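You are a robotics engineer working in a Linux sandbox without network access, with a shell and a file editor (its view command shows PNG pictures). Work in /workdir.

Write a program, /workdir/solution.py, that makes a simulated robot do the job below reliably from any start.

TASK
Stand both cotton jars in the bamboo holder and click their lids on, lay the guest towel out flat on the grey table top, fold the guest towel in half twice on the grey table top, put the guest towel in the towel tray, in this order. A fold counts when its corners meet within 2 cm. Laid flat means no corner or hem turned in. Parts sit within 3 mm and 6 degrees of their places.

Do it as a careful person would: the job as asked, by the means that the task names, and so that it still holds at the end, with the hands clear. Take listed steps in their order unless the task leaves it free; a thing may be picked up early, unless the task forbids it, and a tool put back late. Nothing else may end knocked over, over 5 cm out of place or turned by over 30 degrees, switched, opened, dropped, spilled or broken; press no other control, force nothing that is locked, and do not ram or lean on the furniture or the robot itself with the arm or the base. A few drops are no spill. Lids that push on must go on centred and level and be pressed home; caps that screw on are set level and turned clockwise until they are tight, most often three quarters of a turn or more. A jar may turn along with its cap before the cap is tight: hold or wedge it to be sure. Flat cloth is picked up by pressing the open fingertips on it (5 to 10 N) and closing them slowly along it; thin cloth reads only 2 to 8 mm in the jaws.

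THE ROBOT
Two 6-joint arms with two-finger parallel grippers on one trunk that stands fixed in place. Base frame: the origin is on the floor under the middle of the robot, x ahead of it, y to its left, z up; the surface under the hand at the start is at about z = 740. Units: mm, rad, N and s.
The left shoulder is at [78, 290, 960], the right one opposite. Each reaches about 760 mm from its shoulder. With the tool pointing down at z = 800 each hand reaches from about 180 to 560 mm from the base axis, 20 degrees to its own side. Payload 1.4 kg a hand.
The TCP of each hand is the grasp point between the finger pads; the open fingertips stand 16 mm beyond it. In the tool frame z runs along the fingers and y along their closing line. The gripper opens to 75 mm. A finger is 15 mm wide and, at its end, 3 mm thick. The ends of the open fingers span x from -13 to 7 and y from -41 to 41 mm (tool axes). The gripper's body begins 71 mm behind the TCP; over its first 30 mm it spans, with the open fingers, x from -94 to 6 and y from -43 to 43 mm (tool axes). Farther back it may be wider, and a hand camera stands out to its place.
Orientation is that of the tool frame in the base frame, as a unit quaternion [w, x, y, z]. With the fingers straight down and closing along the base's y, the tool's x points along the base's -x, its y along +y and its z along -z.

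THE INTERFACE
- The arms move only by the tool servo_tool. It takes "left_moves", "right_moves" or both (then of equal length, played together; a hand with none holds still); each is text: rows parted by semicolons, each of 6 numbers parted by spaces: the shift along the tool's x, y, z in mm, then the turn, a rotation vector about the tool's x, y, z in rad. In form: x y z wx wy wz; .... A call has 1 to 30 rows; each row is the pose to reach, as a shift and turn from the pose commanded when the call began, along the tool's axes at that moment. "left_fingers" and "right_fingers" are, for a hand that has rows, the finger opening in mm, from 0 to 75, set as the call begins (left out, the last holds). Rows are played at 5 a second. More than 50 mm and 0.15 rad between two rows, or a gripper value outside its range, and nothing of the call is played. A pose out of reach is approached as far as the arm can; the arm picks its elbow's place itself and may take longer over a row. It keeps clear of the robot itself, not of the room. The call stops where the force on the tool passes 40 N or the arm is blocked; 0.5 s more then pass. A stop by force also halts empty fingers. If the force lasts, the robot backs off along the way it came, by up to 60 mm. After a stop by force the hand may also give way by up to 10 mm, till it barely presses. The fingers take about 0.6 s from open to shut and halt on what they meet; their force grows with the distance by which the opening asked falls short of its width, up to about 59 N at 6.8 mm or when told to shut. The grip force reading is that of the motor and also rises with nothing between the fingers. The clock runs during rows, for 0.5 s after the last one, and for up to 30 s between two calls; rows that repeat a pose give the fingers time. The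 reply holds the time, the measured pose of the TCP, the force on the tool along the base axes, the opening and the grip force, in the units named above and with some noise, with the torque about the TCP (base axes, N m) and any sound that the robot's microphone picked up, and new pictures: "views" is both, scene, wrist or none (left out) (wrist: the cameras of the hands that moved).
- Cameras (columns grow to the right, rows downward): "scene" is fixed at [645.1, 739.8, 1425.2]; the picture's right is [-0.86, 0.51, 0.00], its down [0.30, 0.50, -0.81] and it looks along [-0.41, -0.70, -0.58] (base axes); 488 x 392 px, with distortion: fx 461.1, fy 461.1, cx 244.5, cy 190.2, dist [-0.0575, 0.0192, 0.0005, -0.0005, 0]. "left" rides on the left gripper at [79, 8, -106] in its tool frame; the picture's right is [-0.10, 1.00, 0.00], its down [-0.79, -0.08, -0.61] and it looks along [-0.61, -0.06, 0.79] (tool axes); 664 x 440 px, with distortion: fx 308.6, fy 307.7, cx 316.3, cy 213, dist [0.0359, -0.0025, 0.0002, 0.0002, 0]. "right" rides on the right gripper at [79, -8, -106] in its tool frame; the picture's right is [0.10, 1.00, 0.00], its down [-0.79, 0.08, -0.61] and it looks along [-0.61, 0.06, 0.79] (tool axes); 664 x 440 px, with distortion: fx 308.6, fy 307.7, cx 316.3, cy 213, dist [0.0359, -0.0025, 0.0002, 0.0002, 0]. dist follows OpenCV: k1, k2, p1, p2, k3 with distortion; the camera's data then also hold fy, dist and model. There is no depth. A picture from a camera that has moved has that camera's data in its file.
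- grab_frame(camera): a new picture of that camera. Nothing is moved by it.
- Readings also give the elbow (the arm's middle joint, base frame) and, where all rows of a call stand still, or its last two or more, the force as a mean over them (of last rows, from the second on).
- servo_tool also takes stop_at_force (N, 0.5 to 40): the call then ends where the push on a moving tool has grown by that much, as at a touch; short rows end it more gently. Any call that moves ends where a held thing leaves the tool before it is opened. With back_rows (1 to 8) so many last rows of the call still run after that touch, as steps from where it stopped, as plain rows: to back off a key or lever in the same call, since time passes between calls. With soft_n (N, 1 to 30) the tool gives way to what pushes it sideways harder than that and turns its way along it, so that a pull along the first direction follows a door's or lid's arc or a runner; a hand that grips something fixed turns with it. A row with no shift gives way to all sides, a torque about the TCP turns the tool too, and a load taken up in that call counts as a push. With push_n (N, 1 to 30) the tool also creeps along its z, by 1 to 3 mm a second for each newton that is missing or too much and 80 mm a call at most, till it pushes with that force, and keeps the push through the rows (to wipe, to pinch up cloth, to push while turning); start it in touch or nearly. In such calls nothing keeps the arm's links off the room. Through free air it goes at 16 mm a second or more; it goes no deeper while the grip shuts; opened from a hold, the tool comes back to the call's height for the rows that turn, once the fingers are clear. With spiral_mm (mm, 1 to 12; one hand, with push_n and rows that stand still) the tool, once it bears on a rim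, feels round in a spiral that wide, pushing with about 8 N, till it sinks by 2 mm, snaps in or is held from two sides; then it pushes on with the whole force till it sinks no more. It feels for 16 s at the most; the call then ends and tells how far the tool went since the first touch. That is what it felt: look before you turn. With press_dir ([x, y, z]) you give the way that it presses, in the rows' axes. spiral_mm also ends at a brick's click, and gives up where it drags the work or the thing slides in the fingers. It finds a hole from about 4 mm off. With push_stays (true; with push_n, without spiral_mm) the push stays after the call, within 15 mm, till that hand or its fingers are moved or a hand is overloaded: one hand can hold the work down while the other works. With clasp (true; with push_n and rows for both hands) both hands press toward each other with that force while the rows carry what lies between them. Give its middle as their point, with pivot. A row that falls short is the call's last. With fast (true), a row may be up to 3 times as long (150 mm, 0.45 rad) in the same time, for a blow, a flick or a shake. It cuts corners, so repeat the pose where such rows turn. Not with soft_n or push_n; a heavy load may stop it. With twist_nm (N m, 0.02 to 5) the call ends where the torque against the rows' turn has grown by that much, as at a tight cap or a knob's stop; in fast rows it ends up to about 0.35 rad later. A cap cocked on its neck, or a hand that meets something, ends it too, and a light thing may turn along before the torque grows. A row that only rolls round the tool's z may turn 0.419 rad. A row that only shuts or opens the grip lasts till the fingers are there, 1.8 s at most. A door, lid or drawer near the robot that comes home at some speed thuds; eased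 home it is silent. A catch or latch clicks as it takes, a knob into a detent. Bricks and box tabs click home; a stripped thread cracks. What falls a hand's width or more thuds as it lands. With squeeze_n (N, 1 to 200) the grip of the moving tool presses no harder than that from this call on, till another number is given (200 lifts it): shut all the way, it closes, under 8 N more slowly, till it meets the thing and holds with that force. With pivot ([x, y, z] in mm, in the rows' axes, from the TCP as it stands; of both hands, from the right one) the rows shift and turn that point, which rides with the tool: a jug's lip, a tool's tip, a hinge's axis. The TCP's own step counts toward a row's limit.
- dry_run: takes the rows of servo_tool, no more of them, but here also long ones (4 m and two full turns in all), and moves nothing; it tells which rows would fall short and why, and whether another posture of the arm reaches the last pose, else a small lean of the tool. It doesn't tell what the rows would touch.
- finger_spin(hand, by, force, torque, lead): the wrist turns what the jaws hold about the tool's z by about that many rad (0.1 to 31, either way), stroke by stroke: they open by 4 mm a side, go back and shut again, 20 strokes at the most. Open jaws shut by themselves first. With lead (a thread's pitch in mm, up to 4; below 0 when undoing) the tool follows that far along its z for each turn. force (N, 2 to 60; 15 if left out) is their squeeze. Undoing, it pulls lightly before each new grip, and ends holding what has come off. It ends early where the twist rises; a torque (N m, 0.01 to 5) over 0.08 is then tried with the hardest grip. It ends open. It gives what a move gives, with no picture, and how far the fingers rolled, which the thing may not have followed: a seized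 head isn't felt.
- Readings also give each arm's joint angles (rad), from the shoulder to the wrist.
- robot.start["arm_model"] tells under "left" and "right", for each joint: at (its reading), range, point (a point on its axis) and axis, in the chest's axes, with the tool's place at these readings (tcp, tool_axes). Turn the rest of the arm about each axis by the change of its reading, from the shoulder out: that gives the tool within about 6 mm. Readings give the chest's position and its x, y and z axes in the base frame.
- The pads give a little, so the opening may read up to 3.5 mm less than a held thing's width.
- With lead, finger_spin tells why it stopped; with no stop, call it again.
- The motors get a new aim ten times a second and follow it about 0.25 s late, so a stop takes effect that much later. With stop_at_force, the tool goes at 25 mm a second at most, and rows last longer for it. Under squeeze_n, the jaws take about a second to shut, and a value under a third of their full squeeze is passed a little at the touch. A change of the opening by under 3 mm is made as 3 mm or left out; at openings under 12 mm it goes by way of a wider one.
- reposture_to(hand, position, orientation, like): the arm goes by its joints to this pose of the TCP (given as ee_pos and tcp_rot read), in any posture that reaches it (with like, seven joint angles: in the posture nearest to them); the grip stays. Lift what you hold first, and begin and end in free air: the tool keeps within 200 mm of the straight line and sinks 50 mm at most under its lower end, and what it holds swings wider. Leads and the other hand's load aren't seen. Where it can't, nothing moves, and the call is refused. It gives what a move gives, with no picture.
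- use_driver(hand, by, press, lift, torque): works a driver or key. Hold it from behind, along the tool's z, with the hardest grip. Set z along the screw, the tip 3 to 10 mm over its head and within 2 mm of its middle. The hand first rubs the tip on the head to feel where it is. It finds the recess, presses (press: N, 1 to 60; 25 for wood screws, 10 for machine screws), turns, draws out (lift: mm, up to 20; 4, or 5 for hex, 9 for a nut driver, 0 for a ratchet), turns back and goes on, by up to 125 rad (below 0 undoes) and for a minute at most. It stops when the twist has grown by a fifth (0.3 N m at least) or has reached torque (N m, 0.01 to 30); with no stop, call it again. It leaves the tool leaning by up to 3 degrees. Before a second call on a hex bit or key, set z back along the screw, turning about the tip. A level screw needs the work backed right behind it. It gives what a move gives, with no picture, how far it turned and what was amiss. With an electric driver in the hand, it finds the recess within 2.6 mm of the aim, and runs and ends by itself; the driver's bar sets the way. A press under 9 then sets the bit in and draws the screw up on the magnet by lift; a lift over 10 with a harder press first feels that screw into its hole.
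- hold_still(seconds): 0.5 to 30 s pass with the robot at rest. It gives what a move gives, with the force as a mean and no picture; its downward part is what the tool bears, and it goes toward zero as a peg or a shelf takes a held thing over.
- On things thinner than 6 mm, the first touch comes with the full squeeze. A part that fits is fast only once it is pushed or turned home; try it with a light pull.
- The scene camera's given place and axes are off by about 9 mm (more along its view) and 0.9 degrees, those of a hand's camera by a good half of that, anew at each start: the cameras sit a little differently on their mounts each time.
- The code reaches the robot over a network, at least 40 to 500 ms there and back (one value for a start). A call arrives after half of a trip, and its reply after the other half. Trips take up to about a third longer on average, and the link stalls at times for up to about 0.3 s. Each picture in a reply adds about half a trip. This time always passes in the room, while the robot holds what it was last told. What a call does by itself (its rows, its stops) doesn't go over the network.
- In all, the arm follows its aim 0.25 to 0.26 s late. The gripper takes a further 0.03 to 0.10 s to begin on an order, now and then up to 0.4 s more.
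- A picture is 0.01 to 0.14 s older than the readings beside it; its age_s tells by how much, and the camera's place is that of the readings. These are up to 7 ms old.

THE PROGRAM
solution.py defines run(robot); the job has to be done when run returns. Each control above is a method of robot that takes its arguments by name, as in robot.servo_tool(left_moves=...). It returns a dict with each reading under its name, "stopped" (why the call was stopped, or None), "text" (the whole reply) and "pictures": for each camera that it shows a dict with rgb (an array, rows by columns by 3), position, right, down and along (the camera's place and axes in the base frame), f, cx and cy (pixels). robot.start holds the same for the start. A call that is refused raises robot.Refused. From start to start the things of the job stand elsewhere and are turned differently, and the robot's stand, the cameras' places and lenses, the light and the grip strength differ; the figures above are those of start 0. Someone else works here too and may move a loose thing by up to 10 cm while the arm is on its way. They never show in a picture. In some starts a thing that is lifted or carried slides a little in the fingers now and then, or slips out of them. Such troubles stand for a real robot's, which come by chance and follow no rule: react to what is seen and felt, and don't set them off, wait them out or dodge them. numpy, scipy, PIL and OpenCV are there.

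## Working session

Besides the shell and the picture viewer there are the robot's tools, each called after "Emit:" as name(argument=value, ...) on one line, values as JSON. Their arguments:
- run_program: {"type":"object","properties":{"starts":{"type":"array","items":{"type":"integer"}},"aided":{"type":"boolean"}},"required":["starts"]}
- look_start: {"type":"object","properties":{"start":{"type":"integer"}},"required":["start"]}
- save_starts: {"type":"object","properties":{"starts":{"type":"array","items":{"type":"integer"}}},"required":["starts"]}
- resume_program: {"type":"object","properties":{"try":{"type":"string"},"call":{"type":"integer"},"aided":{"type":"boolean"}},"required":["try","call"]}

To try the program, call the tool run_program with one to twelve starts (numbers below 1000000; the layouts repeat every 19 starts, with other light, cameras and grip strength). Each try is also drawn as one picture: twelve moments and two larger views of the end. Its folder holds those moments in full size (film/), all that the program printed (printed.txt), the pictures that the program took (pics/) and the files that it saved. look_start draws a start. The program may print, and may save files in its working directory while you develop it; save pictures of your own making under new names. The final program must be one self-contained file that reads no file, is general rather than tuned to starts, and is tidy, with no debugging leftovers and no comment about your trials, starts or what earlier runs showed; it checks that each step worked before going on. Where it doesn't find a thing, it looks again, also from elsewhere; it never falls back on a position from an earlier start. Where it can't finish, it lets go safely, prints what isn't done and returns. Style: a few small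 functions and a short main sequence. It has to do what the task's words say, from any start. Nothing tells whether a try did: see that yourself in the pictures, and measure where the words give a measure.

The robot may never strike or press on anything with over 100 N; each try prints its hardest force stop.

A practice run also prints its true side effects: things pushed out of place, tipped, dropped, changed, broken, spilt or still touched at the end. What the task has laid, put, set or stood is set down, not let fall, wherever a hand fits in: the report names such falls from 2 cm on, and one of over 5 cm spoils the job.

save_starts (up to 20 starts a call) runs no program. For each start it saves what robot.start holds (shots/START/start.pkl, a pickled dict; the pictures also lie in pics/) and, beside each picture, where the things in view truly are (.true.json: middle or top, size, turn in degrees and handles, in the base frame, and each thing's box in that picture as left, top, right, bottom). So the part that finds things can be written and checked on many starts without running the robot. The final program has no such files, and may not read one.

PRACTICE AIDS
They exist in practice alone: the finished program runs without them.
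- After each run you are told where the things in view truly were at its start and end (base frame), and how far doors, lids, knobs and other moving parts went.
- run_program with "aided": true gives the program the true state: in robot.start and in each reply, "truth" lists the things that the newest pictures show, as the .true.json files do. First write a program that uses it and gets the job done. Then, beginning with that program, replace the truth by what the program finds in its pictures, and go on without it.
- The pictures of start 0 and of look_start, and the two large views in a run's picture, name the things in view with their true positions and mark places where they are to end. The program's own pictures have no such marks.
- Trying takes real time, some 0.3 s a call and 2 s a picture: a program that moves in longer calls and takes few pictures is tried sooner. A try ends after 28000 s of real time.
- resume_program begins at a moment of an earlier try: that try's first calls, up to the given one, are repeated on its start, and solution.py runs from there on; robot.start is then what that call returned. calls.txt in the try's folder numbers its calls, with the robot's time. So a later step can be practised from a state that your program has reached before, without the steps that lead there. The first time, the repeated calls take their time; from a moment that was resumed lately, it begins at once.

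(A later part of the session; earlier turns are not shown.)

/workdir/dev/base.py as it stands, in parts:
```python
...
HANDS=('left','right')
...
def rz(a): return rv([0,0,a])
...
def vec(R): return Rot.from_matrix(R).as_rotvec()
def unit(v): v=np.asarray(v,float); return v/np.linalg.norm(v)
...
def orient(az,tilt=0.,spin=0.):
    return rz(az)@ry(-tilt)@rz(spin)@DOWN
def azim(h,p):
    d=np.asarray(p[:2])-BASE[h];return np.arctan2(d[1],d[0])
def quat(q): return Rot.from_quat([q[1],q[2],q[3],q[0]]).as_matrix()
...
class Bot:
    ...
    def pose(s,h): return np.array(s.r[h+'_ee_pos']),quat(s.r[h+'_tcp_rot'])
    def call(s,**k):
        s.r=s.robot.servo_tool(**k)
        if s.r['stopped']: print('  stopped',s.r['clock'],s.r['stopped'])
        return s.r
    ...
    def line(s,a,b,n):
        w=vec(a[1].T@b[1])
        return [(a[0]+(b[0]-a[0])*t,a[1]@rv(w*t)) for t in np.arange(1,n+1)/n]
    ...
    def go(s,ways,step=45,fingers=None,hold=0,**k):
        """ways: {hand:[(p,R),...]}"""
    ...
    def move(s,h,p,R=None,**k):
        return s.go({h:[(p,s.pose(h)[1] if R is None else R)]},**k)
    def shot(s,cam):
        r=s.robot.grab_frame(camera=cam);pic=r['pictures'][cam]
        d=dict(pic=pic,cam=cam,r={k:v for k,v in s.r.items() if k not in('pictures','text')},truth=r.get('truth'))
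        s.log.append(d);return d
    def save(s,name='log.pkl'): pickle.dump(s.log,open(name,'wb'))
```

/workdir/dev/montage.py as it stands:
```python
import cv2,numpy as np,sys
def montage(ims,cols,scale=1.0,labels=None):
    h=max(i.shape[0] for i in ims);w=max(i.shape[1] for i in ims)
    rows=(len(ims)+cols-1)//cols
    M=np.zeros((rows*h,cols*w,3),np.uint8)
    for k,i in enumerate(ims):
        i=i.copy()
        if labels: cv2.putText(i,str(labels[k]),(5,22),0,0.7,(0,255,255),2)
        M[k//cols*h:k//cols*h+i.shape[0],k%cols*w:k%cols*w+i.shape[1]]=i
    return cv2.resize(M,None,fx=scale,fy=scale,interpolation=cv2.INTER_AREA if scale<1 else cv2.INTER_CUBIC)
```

```bash
cd /workdir; cat > dev/showlog.py <<'E'
import sys,pickle;sys.path.insert(0,'/workdir/dev')
from montage import *
L=pickle.load(open(sys.argv[1],'rb'));idx=eval(sys.argv[2]) if len(sys.argv)>2 else range(len(L))
cols=int(sys.argv[3]) if len(sys.argv)>3 else 3
sc=float(sys.argv[4]) if len(sys.argv)>4 else 1
cv2.imwrite('/workdir/tmp/v.png',montage([L[i]['pic']['rgb'][...,::-1] for i in idx],cols,sc,list(idx)))
E
python3 dev/showlog.py runs/003_start0/log.pkl "[3,4,5,6,7,8,9,11,15]"; python3 -c "
import pickle
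L=pickle.load(open('runs/003_start0/log.pkl','rb'));print(L[5]['truth']);print(L[5]['pic'].keys())"
```

```text
[{'name': 'bamboo holder', 'centre': [527.0, 192.0, 750.0], 'size': [160.0, 73.0, 20.0], 'yaw': -112.0, 'tilt': 0, 'foot_top_z': [740.0, 760.0]}, {'name': 'cotton bud jar', 'centre': [230.0, 400.0, 775.0], 'size': [49.0, 49.0, 70.0], 'yaw': 92.0, 'tilt': 0, 'foot_top_z': [740.0, 810.0]}, {'name': 'cotton pad jar', 'centre': [349.0, 171.0, 775.0], 'size': [49.0, 49.0, 70.0], 'yaw': 56.0, 'tilt': 0, 'foot_top_z': [740.0, 810.0]}, {'name': 'bamboo lid', 'centre': [243.0, 314.0, 754.0], 'size': [49.0, 49.0, 28.0], 'yaw': -116.0, 'tilt': 0, 'foot_top_z': [740.0, 768.0]}, {'name': 'bamboo lid', 'centre': [349.0, 297.0, 754.0], 'size': [49.0, 49.0, 28.0], 'yaw': -87.0, 'tilt': 0, 'foot_top_z': [740.0, 768.0]}, {'name': 'guest towel', 'centre': [405.0, -76.0, 758.0], 'corners': [[496.0, -124.0, 743.0], [497.0, 75.0, 743.0], [288.0, -25.0, 744.0], [388.0, -186.0, 768.0]], 'top_z': 809.0, 'own_corners': [[349.0, -105.0, 743.0], [450.0, -182.0, 743.0], [497.0, 75.0, 743.0], [314.0, -78.0, 775.0]], 'lies_open': 0.33}, {'name': 'grey table top', 'top': [538.0, -100.0, 740.0], 'size': [1380.0, 680.0], 'yaw': -90.0}, {'name': 'tray', 'top': [388.0, -475.0, 746.0], 'size': [218.0, 278.0], 'yaw': -90.0}, {'name': 'towel tray', 'centre': [388.0, -475.0, 752.0], 'size': [230.0, 290.0, 25.0], 'yaw': -90.0, 'tilt': 0, 'foot_top_z': [740.0, 765.0]}, {'name': 'pack of toilet rolls', 'centre': [788.0, 420.0, 840.0], 'size': [221.0, 111.0, 200.0], 'yaw': -95.0, 'tilt': 0, 'foot_top_z': [740.0, 940.0]}]
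dict_keys(['position', 'right', 'down', 'along', 'f', 'cx', 'cy', 'fy', 'dist', 'model', 'age_s', 'rgb'])
```

View /workdir/tmp/v.png

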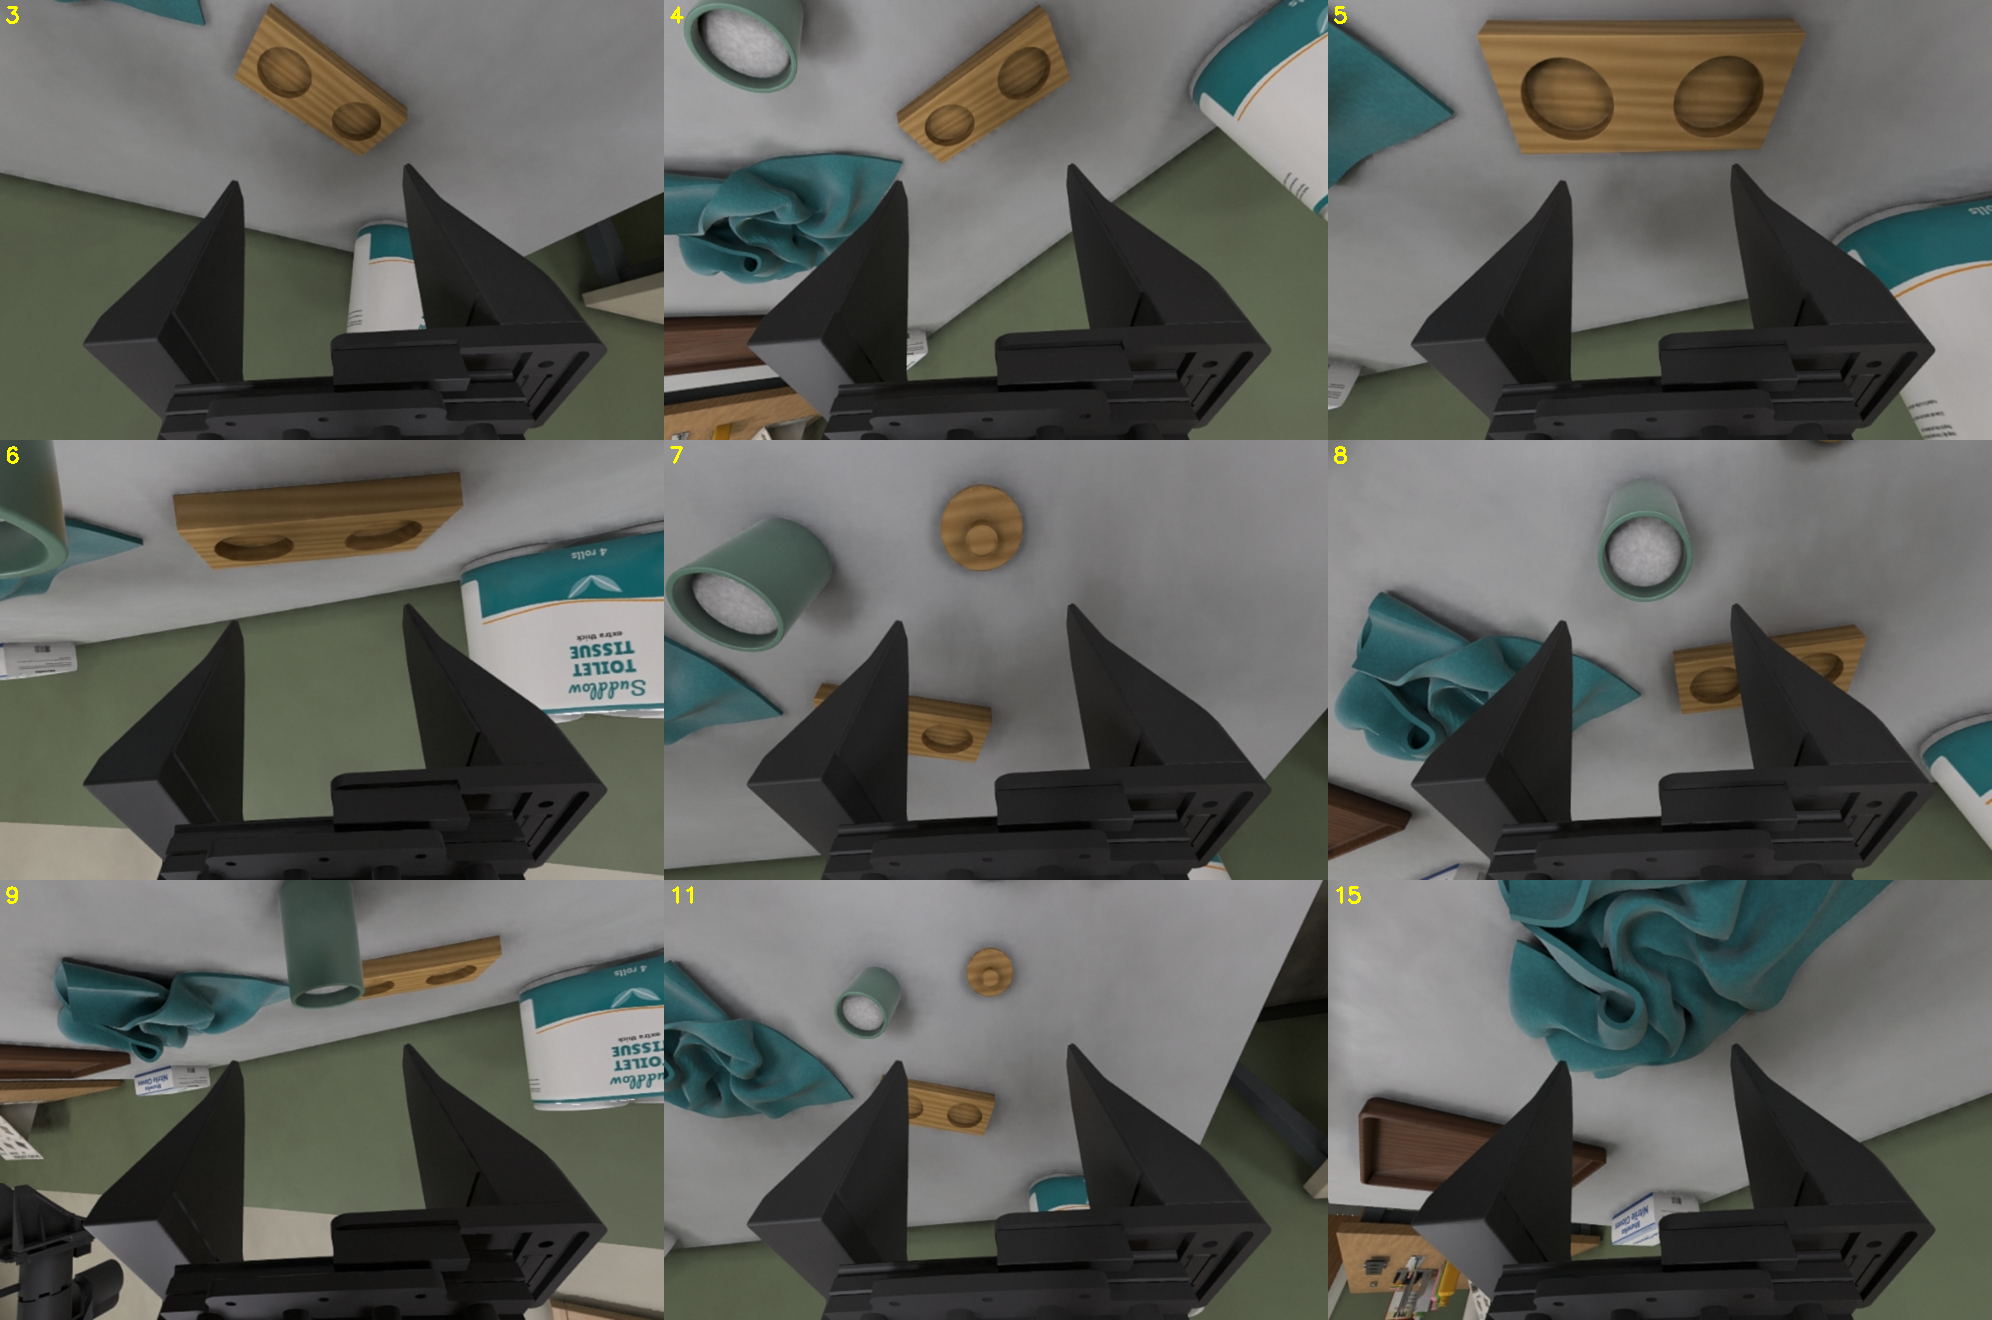

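```bash
cd /workdir; cat > dev/cam.py <<'E'
from base import *
def campose(pic): return np.array(pic['position'],float),Rot.from_matrix(np.array([pic['right'],pic['down'],pic['along']]).T).as_matrix()
def project(pic,pose,X):
    c=(np.asarray(X,float)-pose[0])@pose[1];z=np.maximum(c[...,2],1e-3);x=c[...,0]/z;y=c[...,1]/z
    k1,k2,p1,p2,_=pic['dist'];r=np.minimum(x*x+y*y,3);g=1+k1*r+k2*r*r
    return np.stack([pic['f']*(x*g+2*p1*x*y+p2*(r+2*x*x))+pic['cx'],pic['fy']*(y*g+p1*(r+2*y*y)+2*p2*x*y)+pic['cy']],-1)
def rays(pic,pose,uv):
    K=np.array([[pic['f'],0,pic['cx']],[0,pic['fy'],pic['cy']],[0,0,1]])
    n=cv2.undistortPoints(np.asarray(uv,float).reshape(-1,1,2),K,np.array(pic['dist'],float)).reshape(-1,2)
    return np.c_[n,np.ones(len(n))]@pose[1].T
def onplane(pic,pose,uv,z):
    d=rays(pic,pose,uv);return pose[0]+d*((z-pose[0][2])/d[:,2:])
def circle(c,r,z,n=60):
    a=np.linspace(0,2*np.pi,n);return np.c_[c[0]+r*np.cos(a),c[1]+r*np.sin(a),np.full(n,z)]
def rect(c,yaw,a,b,z,n=12):
    P=np.array([[1,1],[-1,1],[-1,-1],[1,-1],[1,1]])*[a/2,b/2];P=np.vstack([np.linspace(P[i],P[i+1],n) for i in range(4)])
    return np.c_[P@rz(yaw)[:2,:2].T+np.array(c[:2]),np.full(len(P),z)]
def wire(t):
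    c=t.get('centre',t.get('top'));n=t['name'];y=np.radians(t.get('yaw',0))
    if n=='bamboo holder':
        d=rz(y)[:,0]*40
        return [rect(c,y,160,73,760),rect(c,y,160,73,740),circle(c+d,26,760),circle(c-d,26,760)]
    if 'jar' in n: return [circle(c,24.5,c[2]+35),circle(c,24.5,c[2]-35)]
    if 'lid' in n: return [circle(c,24.5,c[2]),circle(c,8,c[2]+14)]
    if n=='towel tray': return [rect(c,y,230,290,765)]
    if n=='grey table top': return [rect(c,y,1380,680,740,60)]
    return []
def draw(im,pic,pose,curves,col=(0,0,255),s=1):
    for C in curves:
        ok=((C-pose[0])@pose[1])[:,2]>30;uv=(project(pic,pose,C)+.5)*s-.5
        for i in range(len(C)-1):
            if ok[i] and ok[i+1] and np.abs(uv[i:i+2]).max()<1500*s: cv2.line(im,tuple((uv[i]*16).astype(int)),tuple((uv[i+1]*16).astype(int)),col,1,cv2.LINE_AA,4)
    return im
E
python3 - <<'E'
import sys;sys.path.insert(0,'dev')
from cam import *
from montage import *
ims=[]
for run in ('003_start0','003_start19'):
  L=pickle.load(open(f'runs/{run}/log.pkl','rb'))
  for i in (4,5,7):
    pic=L[i]['pic'];im=pic['rgb'][...,::-1].copy()
    ims.append(draw(im,pic,campose(pic),sum([wire(t) for t in L[i]['truth']],[])))
cv2.imwrite('tmp/v.png',montage(ims,3))
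for i in (4,5,7):
    r=L[i]['r'];p,R=np.array(r['left_ee_pos']),quat(r['left_tcp_rot']);c=campose(L[i]['pic'])
    np.set_printoptions(precision=4);print(R.T@(c[0]-p),(R.T@c[1]).ravel())
E
```

```text
[  80.1893    8.0868 -105.0532] [-0.0976 -0.7851 -0.6116  0.9952 -0.0774 -0.0596 -0.0005 -0.6145  0.7889]
[  79.6891    8.6141 -105.2322] [-0.0996 -0.7866 -0.6094  0.995  -0.0786 -0.0611  0.0001 -0.6125  0.7905]
[  79.2929    8.578  -104.9557] [-0.098  -0.7856 -0.6109  0.9952 -0.0776 -0.0599 -0.0004 -0.6139  0.7894]
```

View /workdir/tmp/v.png

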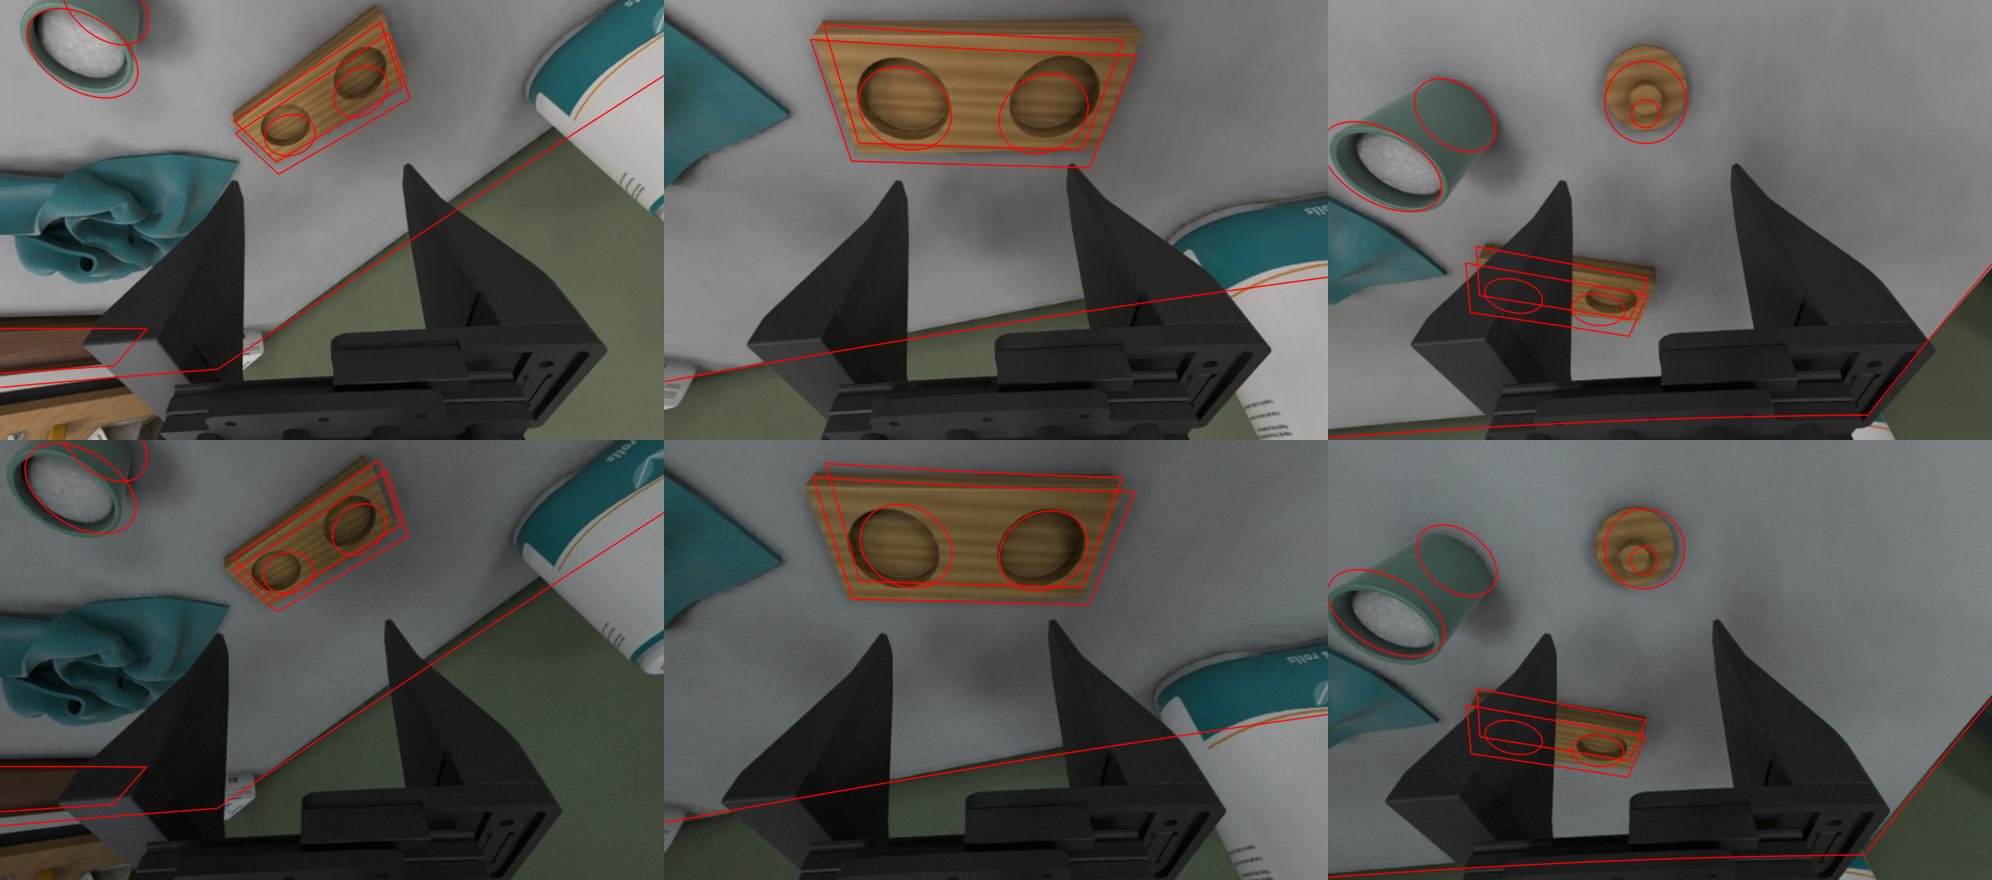

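```bash
cd /workdir; cat > dev/x2.py <<'E'
def things(r,name): return [t for t in r['truth'] if t['name']==name]
def run(robot):
    b=Bot(robot);t0=time.time()
    def st(tag,h='left'):
        r=b.r;w=things(r,'guest towel')
        print(tag,'t',r['clock'],'real %.0f'%(time.time()-t0),r[h+'_ee_pos'],r[h+'_ft_force'],r[h+'_opening'],r[h+'_finger_force'],[[int(x) for x in c] for c in w[0]['own_corners']] if w else None)
    h='left'
    c=np.array([497,75,743.]);P=c+30*unit([-0.38,-0.92,0]);R=orient(azim(h,P),np.radians(12))
    b.move('right',[330,-380,960],orient(0.3,0.5))
    b.go({h:[([P[0],P[1],900],R),([P[0],P[1],785],R)]},fingers=36,hold=1);st('above');b.shot(h)
    b.move(h,[P[0],P[1],740],R,step=5,stop_at_force=5);st('touch')
    b.call(left_moves='0 0 0 0 0 0;0 0 0 0 0 0;0 0 0 0 0 0',push_n=7);st('press');b.shot(h)
    b.call(left_moves=';'.join(['0 0 0 0 0 0']*7),push_n=7,left_fingers=0,squeeze_n=40);st('shut');b.shot(h)
    p=b.pose(h)[0]
    b.move(h,p+[0,0,60],R,step=15);st('lift');b.shot(h)
    b.move(h,[430,-40,1200],orient(azim(h,[430,-40]),np.radians(65)),step=25,hold=4);st('high');b.shot(h);b.shot('scene')
    b.move('right',[270,-260,1000],orient(0.95,np.radians(45)));st('look');b.shot('right')
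    b.save()
E
cat dev/base.py dev/x2.py > solution.py
```

```text
(no output)
```

Emit:
run_program(starts=[0], aided=true)

```text
start 0: the program ran to its end; ended at 22 s after 15 calls; force stops 0; side effects: none; picture: runs/004_start0/film.png
truly, at the start (base frame, mm): bamboo holder middle [527.0, 192.0, 750.0], turned -112.0 degrees; cotton bud jar middle [230.0, 400.0, 775.0], turned 92.0 degrees; cotton pad jar middle [349.0, 171.0, 775.0], turned 56.0 degrees; bamboo lid middle [243.0, 314.0, 754.0], turned -116.0 degrees; bamboo lid middle [349.0, 297.0, 754.0], turned -87.0 degrees; guest towel middle [405.0, -76.0, 758.0], its own corners [[349.0, -105.0, 743.0], [450.0, -182.0, 743.0], [497.0, 75.0, 743.0], [314.0, -78.0, 775.0]], 33% lying open; grey table top top [538.0, -100.0, 740.0], turned -90.0 degrees; tray top [388.0, -475.0, 746.0], turned -90.0 degrees; towel tray middle [388.0, -475.0, 752.0], turned -90.0 degrees
truly, at the end (base frame, mm): bamboo holder middle [527.0, 192.0, 750.0], turned -112.0 degrees; cotton bud jar middle [230.0, 400.0, 775.0], turned 92.0 degrees; cotton pad jar middle [349.0, 171.0, 775.0], turned 56.0 degrees; bamboo lid middle [243.0, 314.0, 754.0], turned -116.0 degrees; bamboo lid middle [349.0, 297.0, 754.0], turned -87.0 degrees; guest towel middle [405.0, -75.0, 757.0], its own corners [[349.0, -105.0, 743.0], [450.0, -182.0, 743.0], [500.0, 79.0, 743.0], [316.0, -75.0, 772.0]], 35% lying open; grey table top top [538.0, -100.0, 740.0], turned -90.0 degrees; tray top [388.0, -475.0, 746.0], turned -90.0 degrees; towel tray middle [388.0, -475.0, 752.0], turned -90.0 degrees
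above t 4.5 real 4 [486.6, 46.0, 787.7] [-5.3, 4.7, 1.4] 36.0 0.0 [[349, -105, 743], [450, -182, 743], [497, 75, 743], [314, -78, 775]]
  stopped 7.1 stopped in row 8 (left hand): the force on the tool changed by as much as was asked; the commanded pose now lies on the row's line, as far along as the tool got
touch t 7.1 real 8 [485.9, 47.7, 760.8] [-1.1, -0.8, 1.8] 36.0 0.0 [[349, -105, 743], [450, -182, 743], [497, 76, 742], [314, -77, 775]]
press t 8.4 real 12 [486.2, 47.7, 758.5] [-6.5, 4.2, 9.4] 36.0 0.0 [[349, -105, 743], [450, -182, 743], [497, 75, 742], [314, -77, 775]]
shut t 12.2 real 23 [487.7, 46.0, 758.1] [-5.3, 3.4, 9.6] 0.0 44.7 [[349, -105, 743], [450, -182, 743], [496, 69, 743], [316, -75, 772]]
  stopped 14.2 stopped in row 4 (left hand): the held thing left the tool; the commanded pose is now the measured one
lift t 14.2 real 28 [486.3, 46.8, 798.5] [1.4, 0.1, -0.5] 0.0 45.1 [[349, -105, 743], [450, -182, 743], [500, 79, 743], [316, -75, 772]]
high t 19.4 real 34 [428.9, -43.0, 1200.3] [-3.7, 3.3, -3.1] 0.0 45.0 [[349, -105, 743], [450, -182, 743], [500, 79, 743], [316, -75, 772]]
look t 21.9 real 38 [428.9, -43.1, 1200.4] [-2.1, 2.8, -3.0] 0.0 45.4 [[349, -105, 743], [450, -182, 743], [500, 79, 743], [316, -75, 772]]
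```

```bash
cd /workdir; python3 dev/showlog.py runs/004_start0/log.pkl "[1,2,3,4,5,6]"
```

```text
(no output)
```

View /workdir/tmp/v.png

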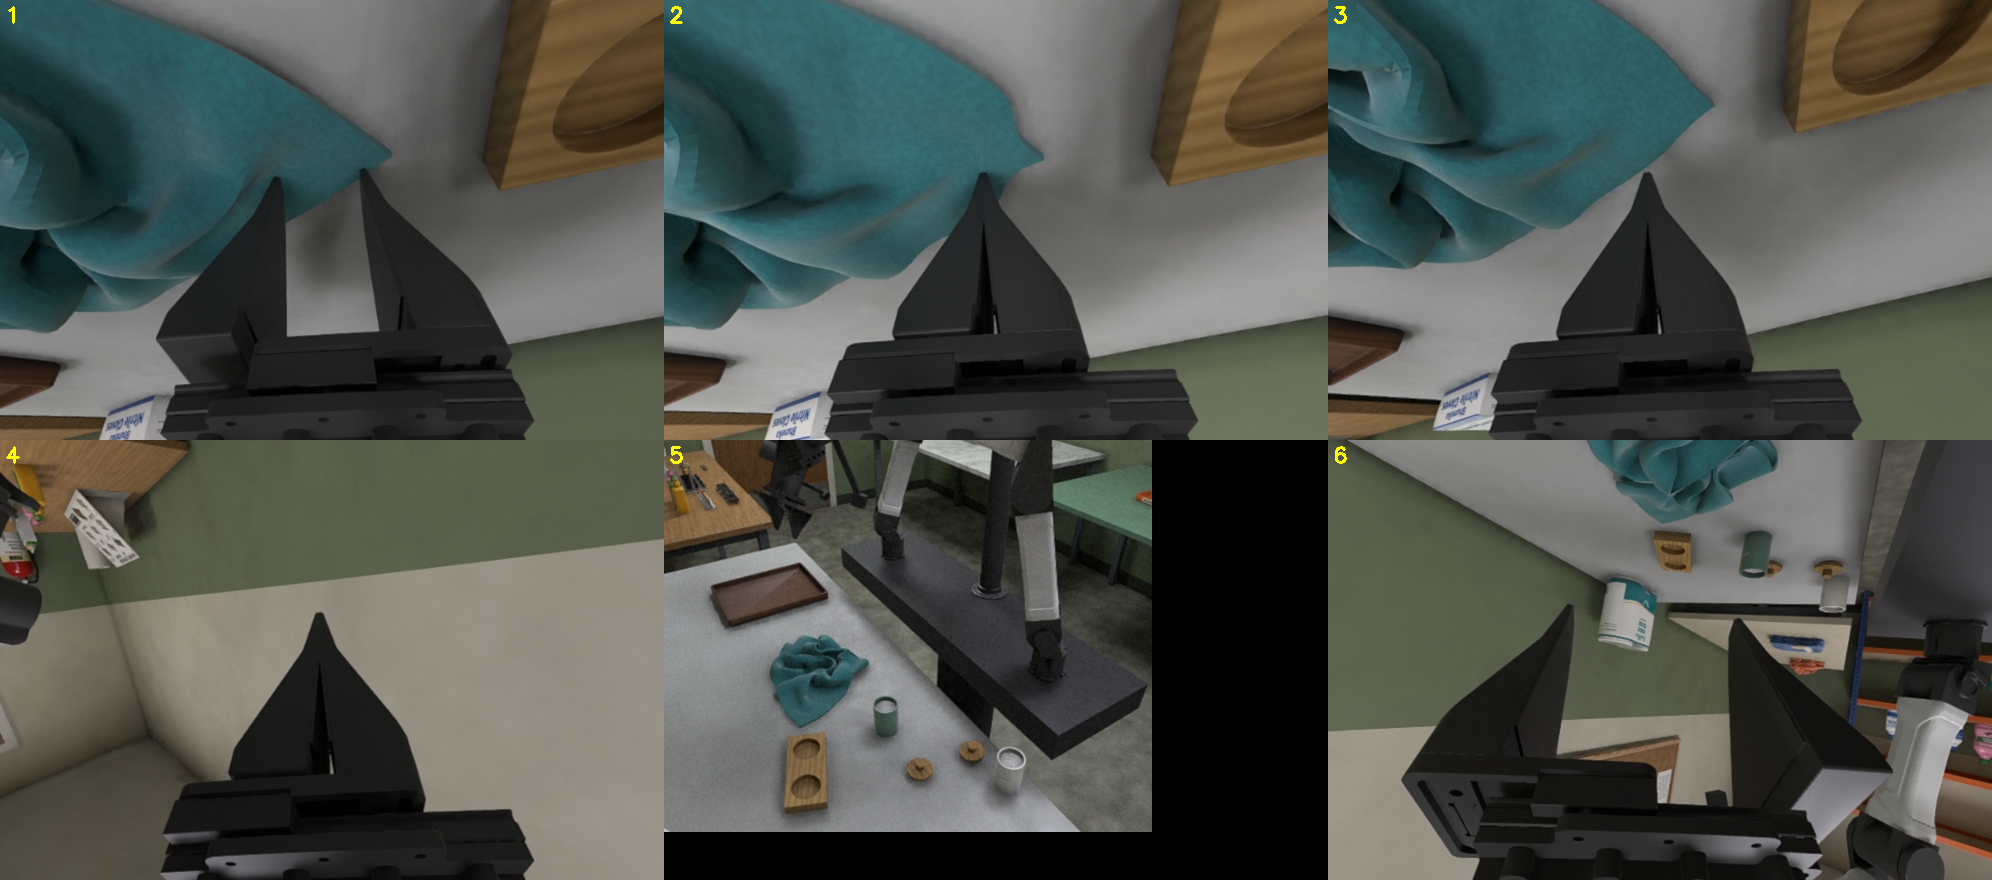

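```bash
cd /workdir; python3 - <<'E'
import sys,pickle;sys.path.insert(0,'dev')
from montage import *
S=(2,4,5,6,7,9,10,11,12,14,17,18)
ims=[pickle.load(open(f'shots/{s}/start.pkl','rb'))['pictures']['left']['rgb'][...,::-1] for s in S]
cv2.imwrite(f'tmp/v.png',montage(ims,4,0.7,S))
L=pickle.load(open('runs/003_start0/log.pkl','rb'))
im=L[6]['pic']['rgb'][140:440,60:630,::-1];im=np.clip((im/255.)**0.6*330,0,255).astype(np.uint8)
cv2.imwrite('tmp/v2.png',cv2.resize(im,None,fx=3,fy=3,interpolation=cv2.INTER_CUBIC))
E
```

```text
(no output)
```

View /workdir/tmp/v.png

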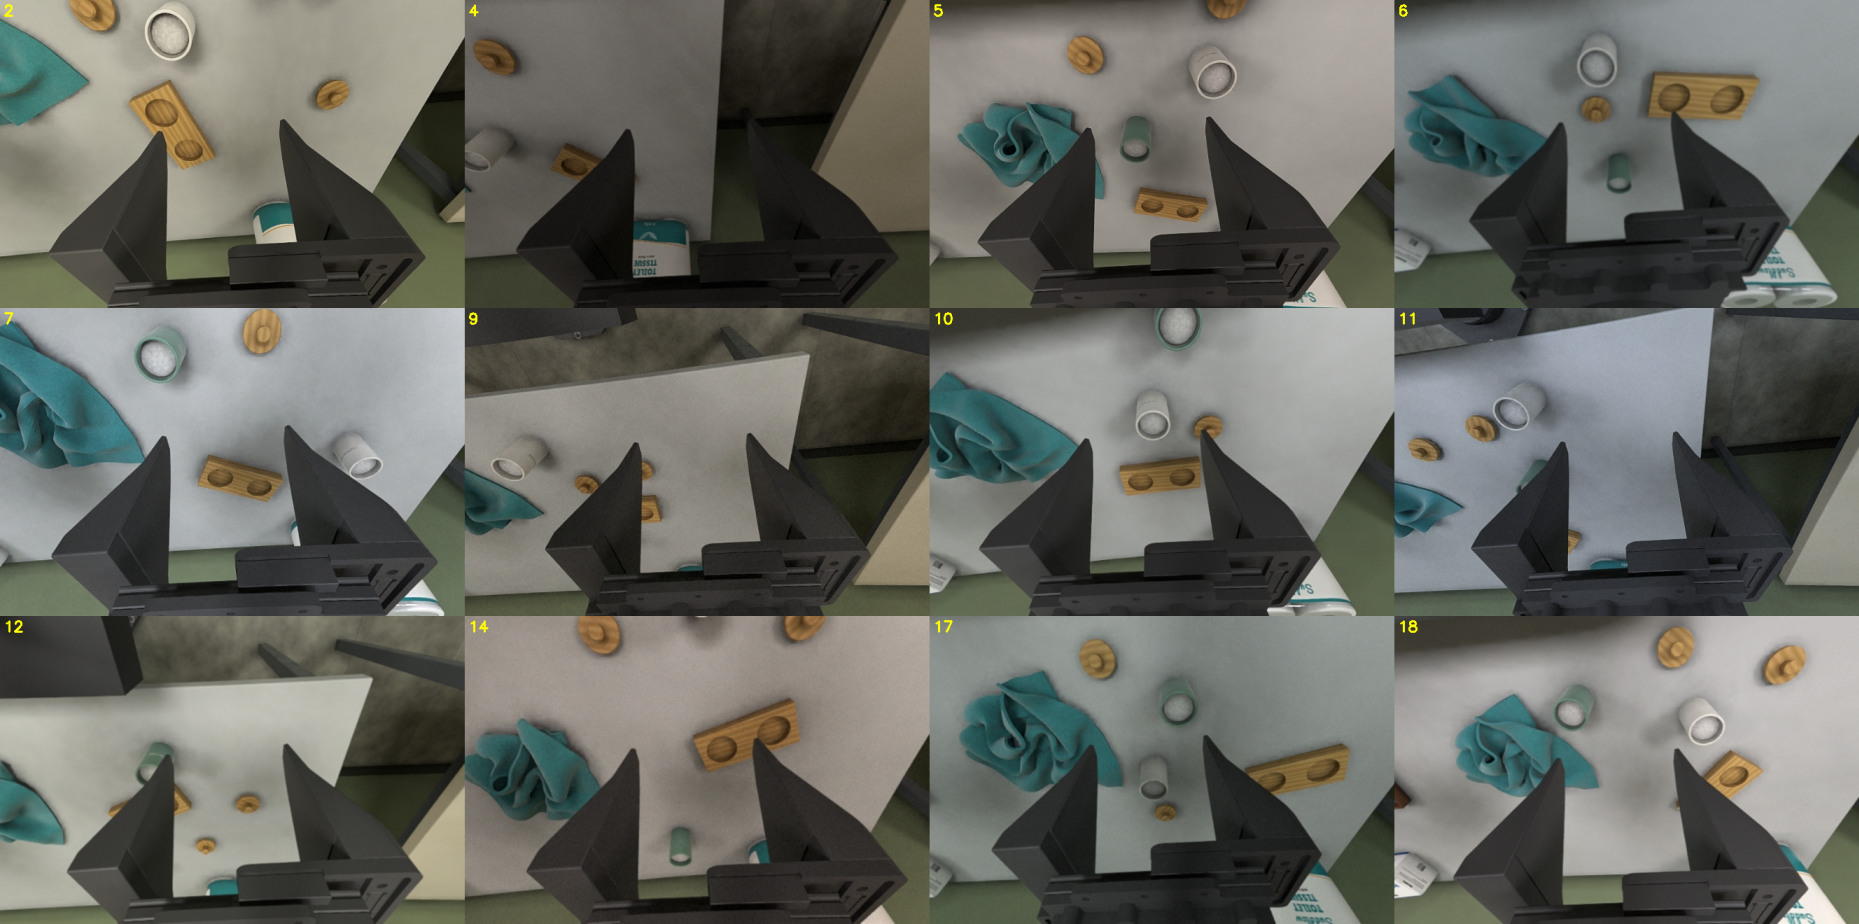

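View /workdir/tmp/v2.png

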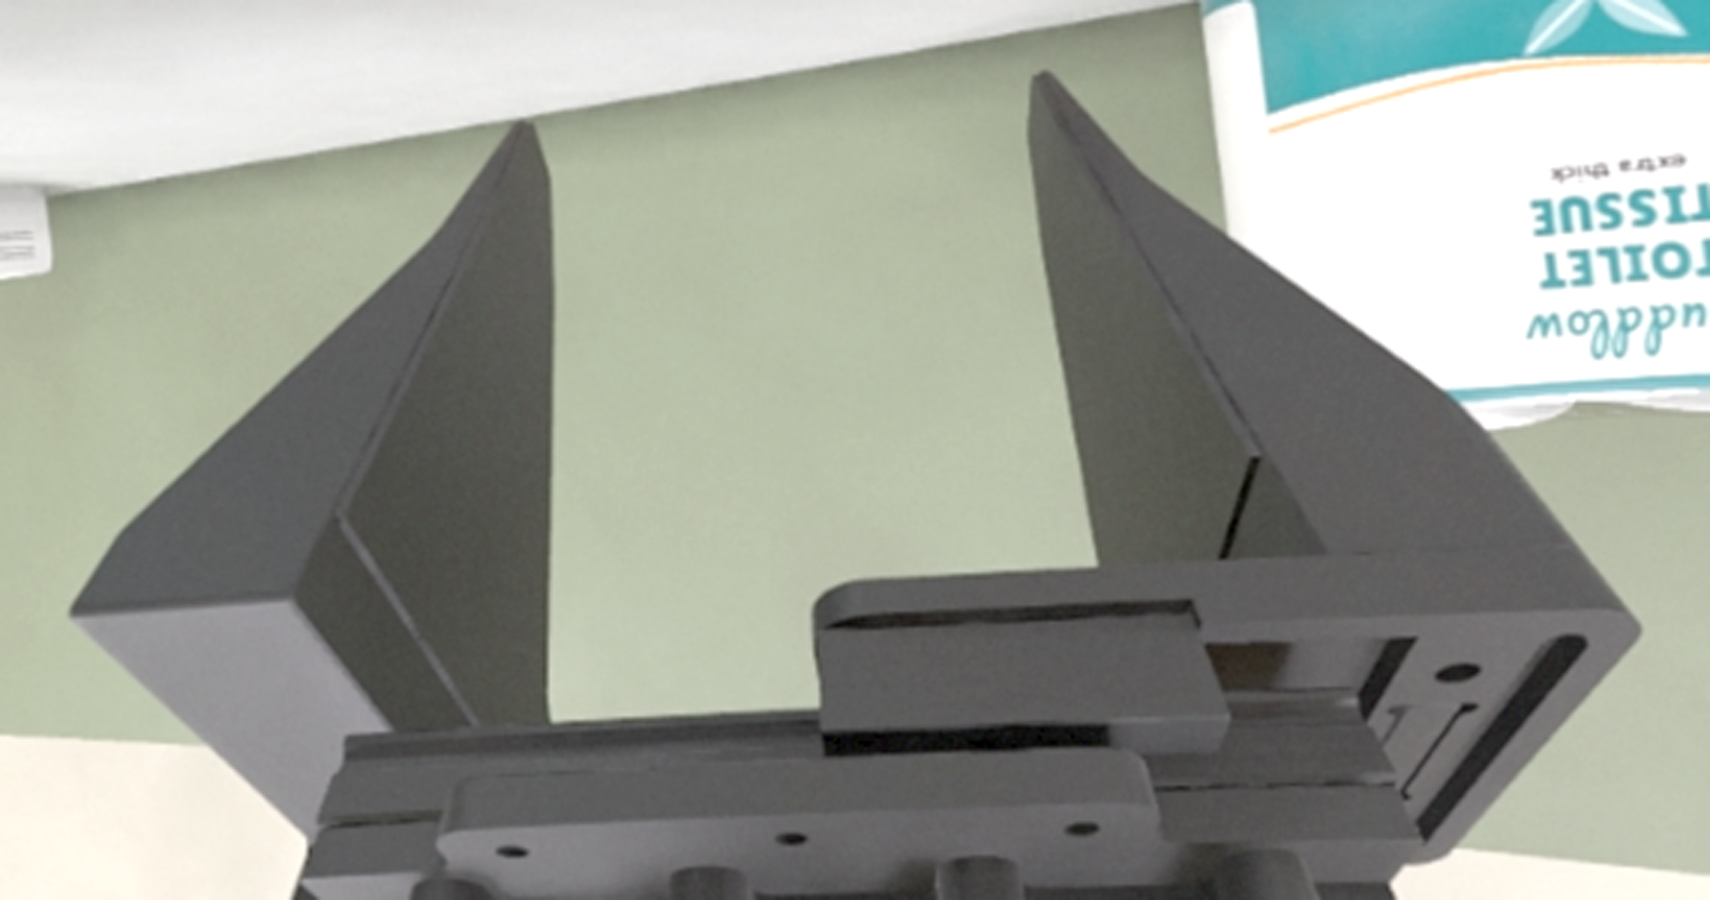

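Emit:
save_starts(starts=[20,21,22,23,24,25,26,27,28,29,30,31,32,33,34,35,36,37,38,39])

```text
shots/20: start.pkl, pics/000_scene.true.json, pics/000_right.true.json, pics/000_left.true.json
shots/21: start.pkl, pics/000_scene.true.json, pics/000_right.true.json, pics/000_left.true.json
shots/22: start.pkl, pics/000_scene.true.json, pics/000_right.true.json, pics/000_left.true.json
shots/23: start.pkl, pics/000_scene.true.json, pics/000_right.true.json, pics/000_left.true.json
shots/24: start.pkl, pics/000_scene.true.json, pics/000_right.true.json, pics/000_left.true.json
shots/25: start.pkl, pics/000_scene.true.json, pics/000_right.true.json, pics/000_left.true.json
shots/26: start.pkl, pics/000_scene.true.json, pics/000_right.true.json, pics/000_left.true.json
shots/27: start.pkl, pics/000_scene.true.json, pics/000_right.true.json, pics/000_left.true.json
shots/28: start.pkl, pics/000_scene.true.json, pics/000_right.true.json, pics/000_left.true.json
shots/29: start.pkl, pics/000_scene.true.json, pics/000_right.true.json, pics/000_left.true.json
shots/30: start.pkl, pics/000_scene.true.json, pics/000_right.true.json, pics/000_left.true.json
shots/31: start.pkl, pics/000_scene.true.json, pics/000_right.true.json, pics/000_left.true.json
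shots/32: start.pkl, pics/000_scene.true.json, pics/000_right.true.json, pics/000_left.true.json
shots/33: start.pkl, pics/000_scene.true.json, pics/000_right.true.json, pics/000_left.true.json
shots/34: start.pkl, pics/000_scene.true.json, pics/000_right.true.json, pics/000_left.true.json
shots/35: start.pkl, pics/000_scene.true.json, pics/000_right.true.json, pics/000_left.true.json
shots/36: start.pkl, pics/000_scene.true.json, pics/000_right.true.json, pics/000_left.true.json
shots/37: start.pkl, pics/000_scene.true.json, pics/000_right.true.json, pics/000_left.true.json
shots/38: start.pkl, pics/000_scene.true.json, pics/000_right.true.json, pics/000_left.true.json
shots/39: start.pkl, pics/000_scene.true.json, pics/000_right.true.json, pics/000_left.true.json
```

```bash
cd /workdir; python3 - <<'E'
import sys;sys.path.insert(0,'dev')
from cam import *
np.set_printoptions(precision=3)
for h in HANDS:
  A=[]
  for s in range(40):
    d=pickle.load(open(f'shots/{s}/start.pkl','rb'));pic=d['pictures'][h]
    p,R=np.array(d[h+'_ee_pos']),quat(d[h+'_tcp_rot']);c=campose(pic)
    A.append(np.r_[R.T@(c[0]-p),vec(R.T@c[1]),pic['f'],pic['fy'],pic['cx'],pic['cy'],pic['dist'][0]])
  A=np.array(A);print(A.mean(0),A.std(0),sep='\n')
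print([pickle.load(open(f'shots/{s}/start.pkl','rb'))['pictures']['scene']['position'].round().tolist() for s in range(20,40)])
E
```

```text
[  79.444    7.874 -104.978   -0.496   -0.548    1.602  308.6    307.7    316.3    213.       0.036]
[0.581 0.419 0.653 0.001 0.001 0.001 0.    0.    0.    0.    0.   ]
[  79.547   -7.964 -106.483   -0.533   -0.484    1.416  308.6    307.7    316.3    213.       0.036]
[0.917 0.968 0.283 0.001 0.001 0.001 0.    0.    0.    0.    0.   ]
[[936.0, 755.0, 1619.0], [563.0, 773.0, 1480.0], [703.0, 539.0, 1424.0], [152.0, -1348.0, 1606.0], [497.0, 721.0, 1508.0], [659.0, -363.0, 1705.0], [676.0, 577.0, 1662.0], [611.0, 425.0, 1652.0], [611.0, 796.0, 1475.0], [670.0, 734.0, 1511.0], [669.0, -508.0, 1699.0], [437.0, 936.0, 1466.0], [694.0, -758.0, 1574.0], [474.0, 747.0, 1534.0], [699.0, -842.0, 1591.0], [637.0, -1017.0, 1507.0], [739.0, 1481.0, 1911.0], [668.0, 620.0, 1668.0], [627.0, 735.0, 1545.0], [1069.0, 1002.0, 1925.0]]
```

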